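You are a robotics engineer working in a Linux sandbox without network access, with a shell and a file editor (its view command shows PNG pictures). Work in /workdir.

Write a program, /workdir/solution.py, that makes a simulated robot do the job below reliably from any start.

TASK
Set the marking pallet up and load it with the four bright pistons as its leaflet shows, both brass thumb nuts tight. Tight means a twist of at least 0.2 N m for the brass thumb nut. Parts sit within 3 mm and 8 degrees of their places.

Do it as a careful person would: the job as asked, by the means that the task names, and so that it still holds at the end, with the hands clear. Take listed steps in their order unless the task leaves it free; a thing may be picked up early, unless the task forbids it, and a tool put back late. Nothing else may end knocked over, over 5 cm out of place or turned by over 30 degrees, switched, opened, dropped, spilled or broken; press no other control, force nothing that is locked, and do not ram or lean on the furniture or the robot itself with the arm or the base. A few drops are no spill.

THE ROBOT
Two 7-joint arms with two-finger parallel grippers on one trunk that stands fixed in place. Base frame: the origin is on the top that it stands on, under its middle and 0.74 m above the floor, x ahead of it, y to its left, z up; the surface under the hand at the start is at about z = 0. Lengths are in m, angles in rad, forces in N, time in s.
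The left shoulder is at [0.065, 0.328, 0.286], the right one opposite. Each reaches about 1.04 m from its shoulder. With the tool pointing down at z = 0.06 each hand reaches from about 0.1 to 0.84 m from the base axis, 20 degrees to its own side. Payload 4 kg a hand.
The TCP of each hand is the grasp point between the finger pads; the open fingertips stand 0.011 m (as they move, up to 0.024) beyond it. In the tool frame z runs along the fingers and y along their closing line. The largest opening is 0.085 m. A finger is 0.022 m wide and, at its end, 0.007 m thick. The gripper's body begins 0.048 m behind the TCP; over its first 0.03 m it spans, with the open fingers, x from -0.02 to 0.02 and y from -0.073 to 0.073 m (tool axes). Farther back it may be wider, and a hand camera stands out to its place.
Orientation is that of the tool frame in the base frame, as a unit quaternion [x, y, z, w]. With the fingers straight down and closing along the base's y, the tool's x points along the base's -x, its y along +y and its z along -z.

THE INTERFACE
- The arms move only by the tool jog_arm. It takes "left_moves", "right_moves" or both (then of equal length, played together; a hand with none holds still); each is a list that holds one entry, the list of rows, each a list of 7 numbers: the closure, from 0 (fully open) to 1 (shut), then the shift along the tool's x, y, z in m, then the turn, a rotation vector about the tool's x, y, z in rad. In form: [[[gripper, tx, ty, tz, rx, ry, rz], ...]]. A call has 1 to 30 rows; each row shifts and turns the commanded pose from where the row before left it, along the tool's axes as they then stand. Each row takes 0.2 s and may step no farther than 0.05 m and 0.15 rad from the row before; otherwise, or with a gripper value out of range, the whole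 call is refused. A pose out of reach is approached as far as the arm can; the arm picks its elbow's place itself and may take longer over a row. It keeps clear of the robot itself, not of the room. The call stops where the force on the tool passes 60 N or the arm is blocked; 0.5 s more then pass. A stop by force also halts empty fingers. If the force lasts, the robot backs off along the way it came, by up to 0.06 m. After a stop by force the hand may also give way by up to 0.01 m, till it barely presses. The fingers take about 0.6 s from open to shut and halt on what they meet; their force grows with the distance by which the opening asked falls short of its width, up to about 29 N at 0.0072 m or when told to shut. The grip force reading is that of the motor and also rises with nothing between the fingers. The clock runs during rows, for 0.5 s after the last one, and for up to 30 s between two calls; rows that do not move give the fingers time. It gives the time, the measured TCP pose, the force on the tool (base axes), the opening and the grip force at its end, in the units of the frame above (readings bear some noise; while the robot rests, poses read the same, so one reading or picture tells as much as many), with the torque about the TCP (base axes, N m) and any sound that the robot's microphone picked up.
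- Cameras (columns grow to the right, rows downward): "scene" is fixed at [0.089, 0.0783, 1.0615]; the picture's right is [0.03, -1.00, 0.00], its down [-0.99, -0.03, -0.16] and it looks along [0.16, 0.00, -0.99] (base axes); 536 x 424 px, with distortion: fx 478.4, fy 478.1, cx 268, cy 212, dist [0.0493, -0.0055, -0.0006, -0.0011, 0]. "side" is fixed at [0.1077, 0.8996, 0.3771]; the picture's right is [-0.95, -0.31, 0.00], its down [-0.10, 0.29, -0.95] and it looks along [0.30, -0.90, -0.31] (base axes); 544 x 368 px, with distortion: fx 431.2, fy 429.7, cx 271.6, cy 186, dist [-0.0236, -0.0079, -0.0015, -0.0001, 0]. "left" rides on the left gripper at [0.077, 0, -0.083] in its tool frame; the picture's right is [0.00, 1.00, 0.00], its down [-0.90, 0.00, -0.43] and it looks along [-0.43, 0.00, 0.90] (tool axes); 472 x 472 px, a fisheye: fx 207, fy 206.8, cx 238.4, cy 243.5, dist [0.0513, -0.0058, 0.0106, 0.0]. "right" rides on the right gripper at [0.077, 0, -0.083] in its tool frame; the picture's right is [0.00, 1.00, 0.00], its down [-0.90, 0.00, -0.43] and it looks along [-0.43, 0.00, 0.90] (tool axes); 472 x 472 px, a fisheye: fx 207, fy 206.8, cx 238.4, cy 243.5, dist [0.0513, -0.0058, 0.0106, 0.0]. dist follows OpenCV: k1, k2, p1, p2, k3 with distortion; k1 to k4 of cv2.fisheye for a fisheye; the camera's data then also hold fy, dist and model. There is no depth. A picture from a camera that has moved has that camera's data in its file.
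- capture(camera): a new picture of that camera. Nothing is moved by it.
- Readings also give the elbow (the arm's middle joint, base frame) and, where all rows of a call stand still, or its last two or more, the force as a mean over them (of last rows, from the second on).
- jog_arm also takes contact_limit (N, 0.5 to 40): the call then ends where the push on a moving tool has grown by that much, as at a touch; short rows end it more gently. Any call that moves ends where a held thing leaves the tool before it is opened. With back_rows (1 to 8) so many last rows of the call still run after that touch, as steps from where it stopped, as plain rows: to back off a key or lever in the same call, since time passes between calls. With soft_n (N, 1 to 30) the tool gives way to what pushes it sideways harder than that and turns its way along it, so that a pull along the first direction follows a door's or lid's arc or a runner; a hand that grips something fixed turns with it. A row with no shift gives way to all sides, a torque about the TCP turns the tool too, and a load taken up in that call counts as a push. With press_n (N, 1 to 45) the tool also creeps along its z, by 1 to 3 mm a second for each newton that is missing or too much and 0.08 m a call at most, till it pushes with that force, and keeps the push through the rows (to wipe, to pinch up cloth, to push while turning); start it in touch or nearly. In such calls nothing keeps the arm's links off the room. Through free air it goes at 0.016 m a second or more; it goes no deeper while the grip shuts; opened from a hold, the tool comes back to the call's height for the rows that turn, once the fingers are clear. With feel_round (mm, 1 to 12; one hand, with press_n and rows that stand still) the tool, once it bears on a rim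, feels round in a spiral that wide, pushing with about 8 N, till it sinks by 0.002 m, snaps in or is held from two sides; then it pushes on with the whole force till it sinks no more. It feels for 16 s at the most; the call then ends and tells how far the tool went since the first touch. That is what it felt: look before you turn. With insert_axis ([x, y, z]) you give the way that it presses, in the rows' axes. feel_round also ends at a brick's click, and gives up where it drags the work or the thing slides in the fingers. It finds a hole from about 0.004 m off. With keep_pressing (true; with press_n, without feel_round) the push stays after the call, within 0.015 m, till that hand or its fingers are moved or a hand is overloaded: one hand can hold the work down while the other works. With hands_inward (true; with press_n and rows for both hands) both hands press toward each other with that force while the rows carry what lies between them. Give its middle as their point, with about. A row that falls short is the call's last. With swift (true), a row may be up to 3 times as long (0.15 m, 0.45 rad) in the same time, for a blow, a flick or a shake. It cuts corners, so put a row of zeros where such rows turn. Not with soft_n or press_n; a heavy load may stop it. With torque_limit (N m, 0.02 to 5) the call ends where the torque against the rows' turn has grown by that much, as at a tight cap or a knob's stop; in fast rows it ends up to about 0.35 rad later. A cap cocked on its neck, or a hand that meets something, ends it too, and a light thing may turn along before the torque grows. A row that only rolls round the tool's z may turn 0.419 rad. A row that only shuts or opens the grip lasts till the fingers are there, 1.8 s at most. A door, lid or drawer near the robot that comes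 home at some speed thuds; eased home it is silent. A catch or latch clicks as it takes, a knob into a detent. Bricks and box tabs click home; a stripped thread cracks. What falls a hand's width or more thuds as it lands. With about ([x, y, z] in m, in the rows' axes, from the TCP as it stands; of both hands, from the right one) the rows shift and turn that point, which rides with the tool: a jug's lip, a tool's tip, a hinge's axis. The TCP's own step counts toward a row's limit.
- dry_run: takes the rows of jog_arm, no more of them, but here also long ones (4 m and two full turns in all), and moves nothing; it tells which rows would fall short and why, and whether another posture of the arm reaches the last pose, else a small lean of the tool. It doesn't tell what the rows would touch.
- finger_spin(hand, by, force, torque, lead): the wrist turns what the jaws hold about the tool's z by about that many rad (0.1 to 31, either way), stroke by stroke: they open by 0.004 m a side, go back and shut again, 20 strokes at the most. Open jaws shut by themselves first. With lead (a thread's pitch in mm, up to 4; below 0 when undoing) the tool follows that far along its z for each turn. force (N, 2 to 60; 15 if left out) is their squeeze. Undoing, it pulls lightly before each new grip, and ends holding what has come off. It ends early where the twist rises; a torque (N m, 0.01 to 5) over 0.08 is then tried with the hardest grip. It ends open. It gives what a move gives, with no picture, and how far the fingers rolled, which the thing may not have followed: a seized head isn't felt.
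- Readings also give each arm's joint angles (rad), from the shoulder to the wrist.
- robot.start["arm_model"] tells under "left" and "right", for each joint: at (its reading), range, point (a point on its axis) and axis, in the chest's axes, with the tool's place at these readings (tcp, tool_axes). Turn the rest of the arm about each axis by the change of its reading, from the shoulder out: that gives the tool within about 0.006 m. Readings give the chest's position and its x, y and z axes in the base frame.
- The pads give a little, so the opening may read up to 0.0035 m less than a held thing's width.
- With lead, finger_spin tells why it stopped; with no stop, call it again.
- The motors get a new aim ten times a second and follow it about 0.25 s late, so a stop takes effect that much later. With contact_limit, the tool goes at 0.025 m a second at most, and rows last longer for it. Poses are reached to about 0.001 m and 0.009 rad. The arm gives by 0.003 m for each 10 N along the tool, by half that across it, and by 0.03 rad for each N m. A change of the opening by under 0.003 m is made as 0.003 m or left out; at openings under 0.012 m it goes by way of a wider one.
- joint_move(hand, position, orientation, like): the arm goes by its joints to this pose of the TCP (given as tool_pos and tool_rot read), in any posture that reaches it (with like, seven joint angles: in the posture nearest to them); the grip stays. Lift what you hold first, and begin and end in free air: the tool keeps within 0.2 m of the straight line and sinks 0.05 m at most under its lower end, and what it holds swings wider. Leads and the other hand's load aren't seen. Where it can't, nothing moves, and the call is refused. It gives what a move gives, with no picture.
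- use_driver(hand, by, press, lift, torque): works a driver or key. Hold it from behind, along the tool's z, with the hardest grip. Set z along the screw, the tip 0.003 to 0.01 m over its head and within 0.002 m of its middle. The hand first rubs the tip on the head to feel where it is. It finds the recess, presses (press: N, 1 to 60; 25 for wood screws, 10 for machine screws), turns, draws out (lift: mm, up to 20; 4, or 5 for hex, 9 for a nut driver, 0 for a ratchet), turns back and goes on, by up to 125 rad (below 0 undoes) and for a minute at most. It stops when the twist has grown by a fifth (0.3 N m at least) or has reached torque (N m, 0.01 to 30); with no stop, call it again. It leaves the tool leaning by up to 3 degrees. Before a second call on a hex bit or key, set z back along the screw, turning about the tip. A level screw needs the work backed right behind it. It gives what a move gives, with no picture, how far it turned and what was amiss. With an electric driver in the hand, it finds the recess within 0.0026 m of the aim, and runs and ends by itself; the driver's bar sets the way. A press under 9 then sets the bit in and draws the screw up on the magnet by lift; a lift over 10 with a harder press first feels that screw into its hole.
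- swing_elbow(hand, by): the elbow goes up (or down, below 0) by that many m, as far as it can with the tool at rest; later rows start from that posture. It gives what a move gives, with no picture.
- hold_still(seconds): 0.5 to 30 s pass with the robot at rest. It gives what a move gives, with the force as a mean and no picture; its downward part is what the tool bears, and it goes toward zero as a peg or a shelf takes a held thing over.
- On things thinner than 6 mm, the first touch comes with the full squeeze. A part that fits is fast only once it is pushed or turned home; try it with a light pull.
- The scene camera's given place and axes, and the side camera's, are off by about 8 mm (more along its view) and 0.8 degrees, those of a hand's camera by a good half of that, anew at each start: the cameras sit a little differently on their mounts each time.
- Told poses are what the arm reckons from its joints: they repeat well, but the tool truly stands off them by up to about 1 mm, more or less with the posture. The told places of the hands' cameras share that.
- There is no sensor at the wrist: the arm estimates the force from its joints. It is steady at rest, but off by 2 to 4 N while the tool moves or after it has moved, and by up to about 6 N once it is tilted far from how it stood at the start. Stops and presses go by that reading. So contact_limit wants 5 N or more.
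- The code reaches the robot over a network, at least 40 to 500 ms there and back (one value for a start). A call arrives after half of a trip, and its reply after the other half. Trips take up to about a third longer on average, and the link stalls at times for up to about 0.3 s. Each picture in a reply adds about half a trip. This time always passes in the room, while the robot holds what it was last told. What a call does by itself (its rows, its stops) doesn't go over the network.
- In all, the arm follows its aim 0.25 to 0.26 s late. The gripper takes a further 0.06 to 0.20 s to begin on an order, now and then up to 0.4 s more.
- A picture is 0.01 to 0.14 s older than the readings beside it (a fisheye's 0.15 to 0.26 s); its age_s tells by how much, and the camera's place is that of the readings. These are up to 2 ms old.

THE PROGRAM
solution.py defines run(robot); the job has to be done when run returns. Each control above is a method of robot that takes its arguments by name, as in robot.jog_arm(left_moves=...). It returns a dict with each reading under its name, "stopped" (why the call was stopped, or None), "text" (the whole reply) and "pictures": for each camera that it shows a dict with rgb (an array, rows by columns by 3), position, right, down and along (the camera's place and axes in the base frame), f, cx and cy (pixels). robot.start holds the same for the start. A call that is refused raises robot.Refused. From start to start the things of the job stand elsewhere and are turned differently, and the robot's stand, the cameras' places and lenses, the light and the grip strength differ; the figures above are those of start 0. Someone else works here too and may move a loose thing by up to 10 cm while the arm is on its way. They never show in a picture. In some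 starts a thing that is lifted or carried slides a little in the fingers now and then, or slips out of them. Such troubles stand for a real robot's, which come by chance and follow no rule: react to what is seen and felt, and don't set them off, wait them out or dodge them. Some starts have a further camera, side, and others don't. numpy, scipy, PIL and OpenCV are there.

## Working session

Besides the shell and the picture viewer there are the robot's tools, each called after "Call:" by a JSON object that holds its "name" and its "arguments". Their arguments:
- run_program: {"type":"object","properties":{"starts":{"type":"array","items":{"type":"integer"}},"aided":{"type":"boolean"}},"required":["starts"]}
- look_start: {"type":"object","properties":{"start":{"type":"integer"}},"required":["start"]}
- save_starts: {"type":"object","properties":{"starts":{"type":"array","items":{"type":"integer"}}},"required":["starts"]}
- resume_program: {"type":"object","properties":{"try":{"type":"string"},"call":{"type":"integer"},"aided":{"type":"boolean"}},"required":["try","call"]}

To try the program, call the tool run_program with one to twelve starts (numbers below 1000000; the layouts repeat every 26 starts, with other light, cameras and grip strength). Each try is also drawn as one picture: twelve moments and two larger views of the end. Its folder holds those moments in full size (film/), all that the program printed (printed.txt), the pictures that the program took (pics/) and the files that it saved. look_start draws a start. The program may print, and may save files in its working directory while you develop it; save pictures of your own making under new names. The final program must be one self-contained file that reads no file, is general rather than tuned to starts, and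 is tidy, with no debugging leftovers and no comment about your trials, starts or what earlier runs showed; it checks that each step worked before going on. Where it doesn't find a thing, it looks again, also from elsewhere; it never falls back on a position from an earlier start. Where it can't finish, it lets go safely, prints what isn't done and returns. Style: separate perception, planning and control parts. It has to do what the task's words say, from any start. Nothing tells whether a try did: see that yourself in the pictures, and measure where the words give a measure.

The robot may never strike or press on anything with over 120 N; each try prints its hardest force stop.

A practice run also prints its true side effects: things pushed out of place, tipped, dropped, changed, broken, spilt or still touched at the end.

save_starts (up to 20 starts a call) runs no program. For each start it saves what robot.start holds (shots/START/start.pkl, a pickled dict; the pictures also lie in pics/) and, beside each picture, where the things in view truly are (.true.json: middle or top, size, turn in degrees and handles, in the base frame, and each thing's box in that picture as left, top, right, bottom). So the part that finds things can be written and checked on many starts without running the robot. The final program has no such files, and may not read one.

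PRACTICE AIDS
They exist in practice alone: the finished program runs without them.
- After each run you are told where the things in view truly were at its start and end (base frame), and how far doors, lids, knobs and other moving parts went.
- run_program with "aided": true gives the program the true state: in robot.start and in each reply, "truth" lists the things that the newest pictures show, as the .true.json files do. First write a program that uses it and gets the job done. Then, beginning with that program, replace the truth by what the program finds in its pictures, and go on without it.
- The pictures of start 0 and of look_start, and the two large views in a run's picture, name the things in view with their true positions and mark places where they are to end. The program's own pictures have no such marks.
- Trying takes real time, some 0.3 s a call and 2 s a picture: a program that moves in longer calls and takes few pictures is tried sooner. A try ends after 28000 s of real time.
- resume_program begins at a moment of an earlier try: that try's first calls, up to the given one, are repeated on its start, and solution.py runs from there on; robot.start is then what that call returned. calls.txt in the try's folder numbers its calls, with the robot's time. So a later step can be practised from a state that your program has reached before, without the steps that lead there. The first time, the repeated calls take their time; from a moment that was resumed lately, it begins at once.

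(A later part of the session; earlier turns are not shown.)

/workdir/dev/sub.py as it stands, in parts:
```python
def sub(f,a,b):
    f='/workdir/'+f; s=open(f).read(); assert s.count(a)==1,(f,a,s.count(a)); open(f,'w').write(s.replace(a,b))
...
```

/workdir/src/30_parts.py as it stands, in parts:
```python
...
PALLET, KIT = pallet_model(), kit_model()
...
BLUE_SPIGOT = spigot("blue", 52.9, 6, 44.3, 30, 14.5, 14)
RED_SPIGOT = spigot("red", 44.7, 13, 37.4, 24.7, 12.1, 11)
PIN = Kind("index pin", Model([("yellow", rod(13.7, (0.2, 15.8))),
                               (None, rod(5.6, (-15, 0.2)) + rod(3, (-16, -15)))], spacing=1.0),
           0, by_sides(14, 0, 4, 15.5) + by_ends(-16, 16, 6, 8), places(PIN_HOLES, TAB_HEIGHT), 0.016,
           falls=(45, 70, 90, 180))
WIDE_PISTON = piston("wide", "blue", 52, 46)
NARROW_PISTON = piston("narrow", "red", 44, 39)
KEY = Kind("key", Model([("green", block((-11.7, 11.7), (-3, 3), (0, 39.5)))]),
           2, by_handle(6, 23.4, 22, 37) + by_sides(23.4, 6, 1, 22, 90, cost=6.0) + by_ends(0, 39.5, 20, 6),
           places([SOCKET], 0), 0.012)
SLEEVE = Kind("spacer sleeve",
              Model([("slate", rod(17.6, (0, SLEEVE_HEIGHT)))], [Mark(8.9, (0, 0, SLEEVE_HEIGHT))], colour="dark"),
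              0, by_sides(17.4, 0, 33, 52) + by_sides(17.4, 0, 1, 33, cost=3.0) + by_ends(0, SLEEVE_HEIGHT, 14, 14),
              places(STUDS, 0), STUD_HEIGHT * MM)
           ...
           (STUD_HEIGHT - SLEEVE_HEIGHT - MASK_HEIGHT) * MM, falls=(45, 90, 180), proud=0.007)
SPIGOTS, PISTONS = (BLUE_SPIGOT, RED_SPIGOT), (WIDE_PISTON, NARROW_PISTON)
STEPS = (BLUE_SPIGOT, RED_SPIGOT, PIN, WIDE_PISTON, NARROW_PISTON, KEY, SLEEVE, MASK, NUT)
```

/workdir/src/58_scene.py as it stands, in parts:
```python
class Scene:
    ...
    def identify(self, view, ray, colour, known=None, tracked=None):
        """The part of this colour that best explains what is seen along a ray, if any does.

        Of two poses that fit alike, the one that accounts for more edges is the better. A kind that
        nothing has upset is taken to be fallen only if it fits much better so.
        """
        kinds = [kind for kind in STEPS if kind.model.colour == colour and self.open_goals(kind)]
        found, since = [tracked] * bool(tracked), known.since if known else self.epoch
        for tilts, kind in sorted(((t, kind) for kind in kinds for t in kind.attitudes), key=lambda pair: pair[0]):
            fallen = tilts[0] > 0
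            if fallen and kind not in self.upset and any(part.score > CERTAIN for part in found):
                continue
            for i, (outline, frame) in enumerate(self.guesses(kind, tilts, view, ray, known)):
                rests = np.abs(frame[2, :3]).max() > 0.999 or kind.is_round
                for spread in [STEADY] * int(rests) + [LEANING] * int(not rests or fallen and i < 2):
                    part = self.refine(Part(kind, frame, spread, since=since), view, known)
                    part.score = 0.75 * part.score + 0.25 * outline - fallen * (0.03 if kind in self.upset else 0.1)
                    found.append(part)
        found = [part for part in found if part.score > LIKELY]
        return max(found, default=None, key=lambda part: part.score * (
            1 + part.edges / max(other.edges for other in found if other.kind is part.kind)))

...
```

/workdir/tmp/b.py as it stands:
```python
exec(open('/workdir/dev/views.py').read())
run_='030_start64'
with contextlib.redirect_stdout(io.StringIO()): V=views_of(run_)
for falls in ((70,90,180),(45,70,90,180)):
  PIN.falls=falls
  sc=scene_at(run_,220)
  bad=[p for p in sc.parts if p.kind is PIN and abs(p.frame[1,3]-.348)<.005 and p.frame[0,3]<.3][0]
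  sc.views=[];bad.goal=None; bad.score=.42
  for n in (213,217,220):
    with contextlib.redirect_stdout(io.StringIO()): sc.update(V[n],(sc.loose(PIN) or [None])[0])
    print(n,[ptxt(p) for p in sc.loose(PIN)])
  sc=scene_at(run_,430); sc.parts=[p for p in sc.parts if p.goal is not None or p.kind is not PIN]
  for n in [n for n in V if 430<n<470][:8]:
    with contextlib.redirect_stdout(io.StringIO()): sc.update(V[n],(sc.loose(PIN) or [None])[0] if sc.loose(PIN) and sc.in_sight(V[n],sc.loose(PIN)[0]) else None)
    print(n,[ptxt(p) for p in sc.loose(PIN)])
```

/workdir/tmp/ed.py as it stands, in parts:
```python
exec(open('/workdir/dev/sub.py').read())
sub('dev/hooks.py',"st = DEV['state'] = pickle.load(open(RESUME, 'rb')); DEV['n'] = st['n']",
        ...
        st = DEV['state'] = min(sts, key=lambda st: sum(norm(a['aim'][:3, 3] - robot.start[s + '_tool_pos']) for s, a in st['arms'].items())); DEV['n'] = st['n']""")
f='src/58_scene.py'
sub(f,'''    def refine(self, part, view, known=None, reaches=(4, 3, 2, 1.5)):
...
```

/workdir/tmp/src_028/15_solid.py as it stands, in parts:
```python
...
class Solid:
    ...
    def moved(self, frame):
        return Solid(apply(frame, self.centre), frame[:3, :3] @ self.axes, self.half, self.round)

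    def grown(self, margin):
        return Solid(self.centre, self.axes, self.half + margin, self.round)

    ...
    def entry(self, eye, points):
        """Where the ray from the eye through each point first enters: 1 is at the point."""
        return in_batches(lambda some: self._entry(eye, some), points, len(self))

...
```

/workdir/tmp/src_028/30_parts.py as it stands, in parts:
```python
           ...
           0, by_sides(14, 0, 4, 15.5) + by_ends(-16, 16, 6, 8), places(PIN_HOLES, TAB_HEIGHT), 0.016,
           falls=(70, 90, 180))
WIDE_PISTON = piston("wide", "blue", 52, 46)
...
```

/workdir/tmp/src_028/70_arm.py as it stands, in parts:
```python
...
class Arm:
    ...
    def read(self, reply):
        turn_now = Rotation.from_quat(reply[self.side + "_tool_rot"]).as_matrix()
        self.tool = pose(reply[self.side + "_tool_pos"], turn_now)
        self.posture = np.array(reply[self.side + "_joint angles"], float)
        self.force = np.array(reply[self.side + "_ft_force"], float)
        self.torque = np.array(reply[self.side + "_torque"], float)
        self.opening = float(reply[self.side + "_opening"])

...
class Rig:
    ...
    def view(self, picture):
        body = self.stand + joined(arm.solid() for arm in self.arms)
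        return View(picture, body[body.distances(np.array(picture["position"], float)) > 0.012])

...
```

```bash
cd /workdir && export OMP_NUM_THREADS=1 OPENBLAS_NUM_THREADS=1 && python3 - <<'E'
exec(open('dev/sub.py').read())
sub('src/30_parts.py','falls=(45, 70, 90, 180))','falls=(70, 90, 180))')
sub('src/30_parts.py','SPIGOTS, PISTONS = (BLUE_SPIGOT, RED_SPIGOT), (WIDE_PISTON, NARROW_PISTON)','SPIGOTS, PISTONS, SLENDER = (BLUE_SPIGOT, RED_SPIGOT), (WIDE_PISTON, NARROW_PISTON), (PIN, KEY, SLEEVE)')
f='src/58_scene.py'
sub(f,'''        nothing has upset is taken to be fallen only if it fits much better so.
''','''        nothing has upset is taken to be fallen only if it fits much better so. On the crowded
        pallet a slender part may also be propped up half way.
''')
sub(f,'''        for tilts, kind in sorted(((t, kind) for kind in kinds for t in kind.attitudes), key=lambda pair: pair[0]):
''','''        attitudes = [(tilts, kind) for kind in kinds for tilts in kind.attitudes]
        if np.isfinite(PALLET.bulk.moved(self.pallet).grown(0.01).entry(view.eye, view.eye + ray)):
            attitudes += [((45,), kind) for kind in kinds if kind in SLENDER]
        for tilts, kind in sorted(attitudes, key=lambda pair: pair[0]):
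''')
E
sed -i 's/for falls in ((70,90,180),(45,70,90,180)):/for falls in ((70,90,180),):/' tmp/b.py; python3 tmp/b.py; cat src/65_planner.py
```

```text
213 ['index pin (212.2 349.8 30.6) yaw 82.4 tilt 45.0 sc 0.90 gr 0.83 S']
217 ['index pin (212.0 348.4 30.6) yaw 89.7 tilt 45.0 sc 0.96 gr 1.23 S']
220 ['index pin (211.7 348.7 30.6) yaw 91.4 tilt 45.0 sc 1.01 gr 1.17 S']
432 ['index pin (212.9 347.5 32.0) yaw 99.4 tilt 34.7 sc 0.84 gr 1.27 L']
435 ['index pin (211.1 349.7 27.8) yaw 100.6 tilt 33.3 sc 0.96 gr 1.16 L']
438 ['index pin (211.0 349.6 28.0) yaw 100.8 tilt 34.2 sc 1.01 gr 1.04 L']
441 ['index pin (210.9 349.5 28.0) yaw 100.7 tilt 34.0 sc 1.01 gr 0.80 L']
444 ['index pin (210.9 349.5 28.1) yaw 100.8 tilt 34.2 sc 1.01 gr 0.80 L']
447 ['index pin (211.0 349.6 28.5) yaw 100.3 tilt 33.4 sc 1.03 gr 1.28 L']
450 ['index pin (210.9 349.5 28.2) yaw 100.7 tilt 34.0 sc 1.03 gr 1.18 L']
453 ['index pin (210.7 349.4 27.7) yaw 100.6 tilt 33.8 sc 0.99 gr 0.80 L']
# ======================================================================================
# Planning: grasps and viewpoints
# ======================================================================================

YAWS = np.radians(np.arange(0, 360, 15))
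CARRY_HEIGHT, HOVER = 0.12, 0.07
PLAY, LEAST_ROOM = 0.009, 0.0012
REGRASP, ARM_CHANGE, AWKWARD, UNTRIED = 2.0, 3.0, 8.0, 40.0
LEVELLEST = math.radians(100)    # the least angle between the fingers and straight up


def lean_cost(angle):
    return 0.5 * (angle / math.radians(25)) ** 2 + 5 * ramp(np.degrees(angle), 61, 80)


@dataclass(eq=False)
class Grasp:
    """A pose of the tool in a part's axes."""

    cost: float
    grip: Grip
    tool: np.ndarray


def pad_fits(grip, pitch):
    """The grasps at one pitch in which the pads cover a good part of a grip's faces."""
    across = np.linspace(-1, 1, 9) * min(grip.length / 2, 0.45 * PAD_WIDTH)
    face, below = (np.stack(np.broadcast_arrays(across[:, None], 0, heights), axis=-1).reshape(-1, 3)
                   for heights in (np.linspace(-0.5, 0.5, 12) * grip.height,
                                   -grip.height / 2 - np.linspace(0.6, 8, 6) * MM))
    tip, matrix = fingertip(grip.width), turn(Y, math.radians(pitch)) @ TOOL_DOWN
    asides, depths = (v.ravel() for v in np.meshgrid([0, -3.5, 3.5, -7, 7, -10, 10], np.r_[-2:5:0.5, 5:14]))
    tools = pose((np.outer(depths * MM - tip, Z) - np.outer(asides * MM, X)) @ matrix.T, matrix)
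    covered, too_low = (np.mean((np.abs(p[..., 0]) < PAD_WIDTH / 2) & (p[..., 2] < tip), axis=1)
                        for p in (apply(inverse(tools), points) for points in (face, below)))
    good = (covered > (0.2 if grip.length and abs(pitch) > 30 else 0.42)) & ((too_low == 0) | (abs(pitch) >= 90))
    costs = grip.cost + 2.5 * (1 - covered) + 3.3 * ramp(covered, 0.42, 0.2) + 0.012 * asides ** 2 - 0.002 * depths
    return [Grasp(cost, grip, grip.frame @ tool) for cost, tool in zip(costs[good], tools[good])]


@functools.lru_cache(maxsize=None)
def grasps_of(kind):
    """For each grip and pitch, the grasps that keep the hand clear of the part itself, the best first."""
    own, found = Space(None, kind.model.solid + kind.model.solid.moved(flat_pose(0, 0, 0, np.pi))), []
    for grip in kind.grips:
        for pitch in sorted({sign * pitch for pitch in grip.pitches for sign in (-1, 1)} - {-180}):
            grasps = sorted(pad_fits(grip, pitch), key=lambda grasp: grasp.cost)
            if grasps:
                room = own.hand_room(np.array([grasp.tool for grasp in grasps]), hand_balls(grip.width + PLAY, 0))
                found.append(list(itertools.compress(grasps, room > LEAST_ROOM)))
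    return [grasps for grasps in found if grasps]


def approaches(part, grip):
    """Turns of a grasp about the part's axis, skews that the fingers take out as they shut, and costs."""
    kind, frame = part.kind, part.frame
    yaws, rolls = YAWS if kind.is_round else YAWS[::12], [0.0]
    if kind.is_round and 0.2 < tilt_of(frame) < 2.9:
        yaws = yaws + math.atan2(frame[2, 1], frame[2, 0])
    elif not kind.symmetry:
        yaws = yaws - yaw_of(frame)
    elif kind in SPIGOTS and grip is kind.grips[0] and apply(frame, kind.model.hull)[:, 2].min() < 5 * MM:
        rolls = np.radians([0, -7, 7, -14, 14])
    yaws, rolls = (v.ravel() for v in np.meshgrid(yaws, rolls))
    bore_hidden = np.abs(np.cos(yaws)) * (kind in PISTONS and not part.fallen)
    return (pose(matrix=turn(Z, yaws)), pose(grip.centre) @ pose(matrix=turn(X, rolls)) @ pose(-grip.centre),
            1.5 * bore_hidden + 50 * rolls ** 2)


def reachable_grasps(part):
    """For each grip and pitch, some unlike grasps that come from above and stay over what the part rests on."""
    floor, found = max(apply(part.frame, part.kind.model.hull)[:, 2].min() - 2 * MM, LEAST_ROOM), []
    for grasps in grasps_of(part.kind):
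        spins, skews, _ = approaches(part, grasps[0].grip)
        tools = part.frame @ skews @ spins @ np.array([grasp.tool for grasp in grasps])[:, None]
        body = hand_balls(grasps[0].grip.width + PLAY, 0)
        tips = apply(tools, body[body[:, 3] == 0, :3])[..., 2].min(axis=-1)
        chosen = []
        for grasp in itertools.compress(grasps, ((tips > floor) & (tilt_of(tools) > LEVELLEST)).any(axis=1)):
            if all(norm((grasp.tool - other.tool)[:3, 3]) > 2.4 * MM for other in chosen):
                chosen.append(grasp)
        found.append(chosen)
    return found


def squared(grip, hold):
    """How a part sits in the tool's axes once the pads have turned and centred it."""
    across = grip.frame[:3, 1] * (hold[1, :3] @ grip.frame[:3, 1]) if grip.length else hold[1, :3] * [1, 1, 0]
    centre = apply(hold, grip.centre)
    return shifted(turned(hold, swing(hold[:3, :3] @ unit(across), Y), centre), -centre[1] * Y)


def aversion(tools, shunned):
    """The cost of poses that are much like some that did not work."""
    costs = np.zeros(len(tools))
    for tool in shunned:
        alike = np.sum(tools[:, :3, :3] * tool[:3, :3], axis=(1, 2)) > 1 + 2 * math.cos(0.4)
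        costs += 5.0 * (alike & (norm(tools[:, :3, 3] - tool[:3, 3]) < 0.02))
    return costs


def shallowness(part, grip, tools):
    """The cost of pads that hardly reach below the middle of a round part that lies on its side."""
    if grip.length or abs(part.frame[2, 2]) > 0.7:
        return 0.0
    corners = apply(tools, [(side * PAD_WIDTH / 2, 0, fingertip(grip.width)) for side in (-1, 1)])
    return 8 * ramp(apply(part.frame, grip.centre)[2] - corners[..., 2].min(axis=-1), 0.003, 0.0005)


def least_lift(kind):
    return max(kind.entry + 0.008, 0.03)


def carry_lift(kind, frame):
    """How far a part in this pose has to rise to be carried."""
    return max(CARRY_HEIGHT - apply(frame, kind.model.hull)[:, 2].min(), 0.04)


@dataclass
class Target:
    """Poses that all put a part at one of its places, or on the bench with the cost of going on from there."""

    frames: np.ndarray
    goal: np.ndarray = None
    cost: float = 0.0

    def shares_spot(self, other):
        return norm((self.frames[0] - other.frames[0])[:2, 3]) < 0.05

    def tools(self, kind, holds):
        """The tool's poses for each hold; where a round part's turn doesn't matter, it isn't heeded."""
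        if kind.is_round and (self.goal is None or not kind.symmetry):
            across = np.where(np.abs(holds[:, 1, 2:3]) < 0.7, holds[:, 1], holds[:, 0])
            holds = holds @ pose(matrix=turn(Z, -np.arctan2(across[:, 0], across[:, 1])))
        return self.frames @ inverse(holds)[:, None]


def place_target(kind, pallet, goal):
    yaws = np.arange(kind.symmetry) * 2 * np.pi / kind.symmetry if kind.symmetry else YAWS
    return Target(pallet @ goal @ pose(matrix=turn(Z, yaws)), goal)


def stances(part):
    """The turns in which a part may be put on the bench: ever less upright, and at last as it lies."""
    kind, tilt = part.kind, tilt_of(part.frame)
    tilts = [0] + [lower for lower in (TIPPING, 90) if lower in kind.falls and (lower < 90 or tilt > 2)]
    turns = [turn(Y if kind.is_round else -X, math.radians(lower)) for lower in tilts]
    return turns + [turn(Y, tilt) if kind.is_round else part.frame[:3, :3]]


def bench_targets(kind, spots, tipped):
    """The different ways of putting a part, turned like this, at some spots of the bench."""
    if kind.is_round and abs(tipped[2, 2]) > 0.99:
        ways = [turn(Z, YAWS) @ tipped]
    else:
        twins = turn(Z, YAWS[::12] if kind.symmetry != 1 else YAWS[:1])
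        ways = [turn(Z, yaw) @ tipped @ twins for yaw in YAWS[:24 // kind.symmetry if tipped[2, 2] == 1 else 24:3]]
    height = -(kind.model.hull @ tipped[2]).min()
    return [Target(pose(spot + height * Z - turns @ kind.model.middle * [1, 1, 0], turns), cost=UNTRIED)
            for spot in spots for turns in ways]


@dataclass
class Station:
    """A pose of the tool at a part, the posture from which it gets there, and the part in the tool's axes."""

    tool: np.ndarray
    entry: np.ndarray
    cost: float
    target: Target
    grip: Grip
    hold: np.ndarray


class Planner:
    """Chooses how one arm takes, puts and views things."""

    def __init__(self, chain, solid, posture):
        self.space, self.posture = Space(chain, solid), posture

    def stations(self, width, tools, entries, *onward):
        """Costs of working at these poses, and the postures at their entries."""
        costs, postures = np.full(len(tools), np.inf), np.zeros((len(tools), 7))
        body, tilts = hand_balls(width + PLAY, 0), tilt_of(tools)
        lowest = apply(tools, body[body[:, 3] > 0.01, :3])[..., 2].min(axis=-1)
        todo = np.nonzero((lowest > 0.01) & (tilts > LEVELLEST))[0]
        room = self.space.hand_room(tools[todo], body) if len(todo) else np.zeros(0)
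        todo, room = todo[room > LEAST_ROOM], room[room > LEAST_ROOM]
        if len(todo):
            cost, _, postures[todo], *_ = self.space.postures(*(poses[todo] for poses in (tools, entries, *onward)))
            todo, room, cost = (values[np.isfinite(cost)] for values in (todo, room, cost))
        if len(todo):
            ends = np.array([poses[todo] for poses in (entries, *onward)])
            free = self.space.hand_room(ends, hand_balls(width + PLAY, 0.012)).min(axis=0)
            for share in (0.15, 0.35, 0.65):
                room = np.minimum(room, self.space.hand_room(ends + (1 - share) * (tools[todo] - ends), body).min(axis=0))
            cost += lean_cost(np.pi - tilts[todo]) + ramp(room, 0.008, 0) + ramp(free, SIGHT, 0)
            costs[todo] = np.where((free > 0) & (room > LEAST_ROOM), cost, np.inf)
        return costs, postures

    def drops(self, kind, grip, holds, targets):
        """For each hold and each pose of some targets: the cost, the tool's pose, the entry and the target."""
        tools = np.concatenate([target.tools(kind, holds) for target in targets], axis=1)
        owners = [target for target in targets for _ in target.frames]
        lifts = np.concatenate([[carry_lift(kind, t.frames[0]) * Z] * len(t.frames) for t in targets])
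        costs, postures = self.stations(grip.width, tools.reshape(-1, 4, 4), shifted(tools, lifts).reshape(-1, 4, 4))
        costs = costs.reshape(tools.shape[:2]) + [target.cost for target in owners]
        return costs, tools, postures.reshape(*costs.shape, 7), owners

    def placing(self, kind, grip, hold, targets, shunned=()):
        """The best way to put a part, held in this pose of the tool's axes, at one of some targets."""
        (costs,), (tools,), (postures,), owners = self.drops(kind, grip, hold[None], targets)
        costs += 0.5 * travel(postures, self.posture) + aversion(tools, shunned)
        i = np.argmin(costs)
        return Station(tools[i], postures[i], costs[i], owners[i], grip, hold) if np.isfinite(costs[i]) else None

    def grasps_for(self, part, targets):
        """The best two grasps of each grip and pitch with which a part can be put at one of some targets."""
        kind = part.kind
        spins = pose(matrix=turn(Z, YAWS[:1] if not kind.symmetry else YAWS[:12] if kind.is_round else YAWS[::12]))

        def serves(grasp):
            return np.isfinite(self.drops(kind, grasp.grip, inverse(spins @ grasp.tool), targets)[0]).any()

        return [list(itertools.islice(filter(serves, grasps[:5]), 2)) for grasps in reachable_grasps(part)]

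    def picking(self, part, targets, grasps, shunned=(), limit=np.inf):
        """The best way to take a part so that it can then be put at one of some targets."""
        kind, best = part.kind, None
        ways_in = {grip: approaches(part, grip) for grip in kind.grips}
        tilts = tilt_of(np.array([part.frame] + [target.frames[0] for target in targets]))
        options = []
        for grasp in itertools.chain(*grasps):
            leans = np.abs(np.pi - tilt_of(grasp.tool) - tilts)
            leaning = np.where(leans < np.pi - LEVELLEST + 0.25, lean_cost(leans), np.inf)
            options.append((grasp.cost + leaning[0] + leaning[1:] + [t.cost + 0.3 for t in targets], grasp))
        for least, grasp in sorted(options, key=lambda option: option[0].min()):
            hopeful = list(itertools.compress(targets, least < limit))
            if not hopeful:
                break
            spins, skews, extra = ways_in[grasp.grip]
            tools = part.frame @ skews @ spins @ grasp.tool
            costs, postures = self.stations(grasp.grip.width, tools, tools @ pose(-HOVER * Z),
                                            shifted(tools, least_lift(kind) * Z))
            costs += grasp.cost + extra + 0.3 * travel(postures, self.posture) + 3 * tools[:, 2, 1] ** 2
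            costs += aversion(tools, shunned) + shallowness(part, grasp.grip, tools)
            usable = [i for i in np.argsort(costs)[:48 // len(hopeful[0].frames)] if costs[i] < limit]
            if usable:
                holds = inverse(spins[usable] @ grasp.tool)
                totals, _, ends, owners = self.drops(kind, grasp.grip, holds, hopeful)
                totals += costs[usable, None] + 0.3 * travel(postures[usable, None], ends)
                i, j = np.unravel_index(np.argmin(totals), totals.shape)
                if totals[i, j] < limit:
                    limit = totals[i, j]
                    best = Station(tools[usable[i]], postures[usable[i]], limit, owners[j], grasp.grip, holds[i])
        return best

    def spinning(self, seat):
        """The best pose from which to spin a nut down to its seat: the most upright one."""
        grasp = min(itertools.chain(*grasps_of(NUT)), key=lambda grasp: grasp.cost - tilt_of(grasp.tool))
        rim = pose(grasp.grip.centre)
        for lean in np.radians([0, 2, 4, 6, 8, 11]):
            leans = turn(Z, YAWS[::3]) @ turn(X, lean) @ turn(Z, -YAWS[::3]) if lean else np.eye(3)[None]
            turns = pose(matrix=leans[:, None] @ turn(Z, YAWS[::2])).reshape(-1, 4, 4)
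            tools = seat @ rim @ turns @ inverse(rim) @ grasp.tool
            costs, postures = self.stations(NUT.width, tools, shifted(tools, 0.05 * Z))
            costs += 20 * lean + travel(postures, self.posture)
            if np.isfinite(costs.min()):
                i = np.argmin(costs)
                return Station(tools[i], postures[i], costs[i], None, grasp.grip, inverse(tools[i]) @ seat)
        return None

    def widest_opening(self, width, tool):
        """How far the fingers can be opened round a part without meeting its neighbours."""
        for play in (0.026, 0.02, 0.014):
            if self.space.hand_room(tool, hand_balls(width + play, 0)) > 0.004:
                return width + play
        return width + PLAY

    def vantage(self, point, distance, yaw=None, pitch=0.0, bearing=(0.0, 0.0)):
        """A posture that shows a point, near a wished yaw and pitch of the tool and at a bearing in its x and y."""
        yaws, pitches, scales = (v.ravel() for v in np.meshgrid(
            YAWS, np.radians([0, -15, 15, -30, 30, -45, 45]), [1, 1.3]))
        matrices = turn(Z, yaws) @ turn(Y, pitches) @ TOOL_DOWN
        eyes = point - matrices @ unit([*np.tan(bearing), 1]) * (distance * scales)[:, None]
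        tools = pose(eyes - matrices @ HAND_CAMERA, matrices)
        wishes = 6 * (pitches - pitch) ** 2 + 3 * (scales - 1) + (0 if yaw is None else 2 * wrap(yaws - yaw) ** 2)
        wishes += 20 * np.maximum(0, self.space.chain.shoulder[0] + 0.08 - tools[:, 0, 3])
        wishes[self.space.hand_room(tools, hand_balls(FULL_OPENING, 0.014)) < ROUTE_MARGIN] = np.inf
        order = [i for i in np.argsort(wishes) if np.isfinite(wishes[i])
                 and self.space.solid.entry(eyes[i], point) > 1 - 0.07 / distance]
        for chunk in np.array_split(order, len(order) // 48 + 1):
            if len(chunk):
                costs, postures = self.space.postures(tools[chunk])
                costs += wishes[chunk] + 0.8 * travel(postures, self.posture)
                if np.isfinite(costs.min()):
                    return postures[np.argmin(costs)]
        return None


def rest_posture(chain, solid):
    """A posture that holds an arm high and out to its own side."""
    bearings = math.copysign(1, chain.shoulder[1]) * np.radians([50, 35, 65, 20, 0])
    postures = (RAISED + [(bearing, lean, 0, 0, 0, 0, 0) for lean in (0, 0.2) for bearing in bearings]) * chain.sense
    room = Space(chain, solid).room(postures, hand_balls(FULL_OPENING, 0.014))
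    return postures[np.argmax(np.minimum(room, 0.025))]


def spare_spots(scene, part, chains, stand):
    """Free places on the bench, within easy reach, where a part can be stood to be gripped anew."""
    cells, vacant = scene.ground.bare_spots()
    things = scene.obstacles(part)[1:]
    room = np.minimum(things.distance(cells + 0.01 * Z), things.distance(cells + 0.1 * Z) - 0.03)
    reach = np.min([np.abs(norm((cells - chain.shoulder)[:, :2]) - 0.45) for chain in chains], axis=0)
    girth = norm(part.kind.model.hull[:, :2]).max()
    costs = 40 * np.maximum(0, girth + 0.045 - room) + 30 * reach ** 2 + norm(cells - scene.pallet[:3, 3])
    costs += 8 * np.maximum(0, 0.25 - stand.distance(cells + 0.05 * Z)) + 1.5 * ~vacant
    costs[room < girth + 0.008] = np.inf
    spots = []
    while len(spots) < 4 and np.isfinite(costs.min(initial=np.inf)):
        cell = cells[np.argmin(costs)]
        spots.append(cell)
        costs[norm(cells - cell) < 0.1] = np.inf
    return spots
```

```bash
cd /workdir && python3 build.py dev && python3 -c "import ast;ast.parse(open('solution.py').read())" && wc -l solution.py src/*.py && cat build.py && cat dev/brief.sh dev/log.sh
```

```text
3018 lines
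  3017 solution.py
    18 src/00_head.py
   101 src/10_geometry.py
   160 src/15_solid.py
    95 src/20_chain.py
    47 src/25_hand.py
   211 src/30_parts.py
   138 src/40_camera.py
   136 src/45_fit.py
    14 src/47_calibrate.py
   121 src/50_layout.py
   194 src/55_detect.py
    60 src/56_ground.py
   422 src/58_scene.py
   128 src/60_space.py
   324 src/65_planner.py
   152 src/70_arm.py
   163 src/75_scout.py
   314 src/80_handler.py
    79 src/90_job.py
  5894 total
import glob,sys
def source(): return "\n\n".join(open(f).read() for f in sorted(glob.glob('/workdir/src/*.py')))
if __name__=='__main__':
    s=source(); a=sys.argv[1:]
    if a and a[0]=='dev':
        s+="\nRESUME = %r\n"%(a[1] if len(a)>1 and a[1]!='-' else None)+open('/workdir/dev/hooks.py').read()
        if len(a)>2: s+=open(a[2]).read()
    compile(s,'solution.py','exec'); open('/workdir/solution.py','w').write(s); print(len(s.split('\n')),'lines')
#!/bin/bash
# very brief log: picks, drops, troubles
grep -v "^  #\|^     \|== PUT\|== STATE\|== INSPECT\|^  File\|^    \|== SPIN\|== mount\|== SURVEY" runs/$1/printed.txt | sed 's/== //; s/ yaw / y/; s/ tilt / t/; s/ sc / s/; s/ gr [0-9.]*//' | cut -c1-${2:-130} | uniq -c | sed 's/^ *1 //'
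#!/bin/bash
# brief log of a run
grep -v "^  #\|held sup\|pallet sup\|== STATE\|focus\|seated\|update " runs/$1/printed.txt | cut -c1-${2:-150}
```

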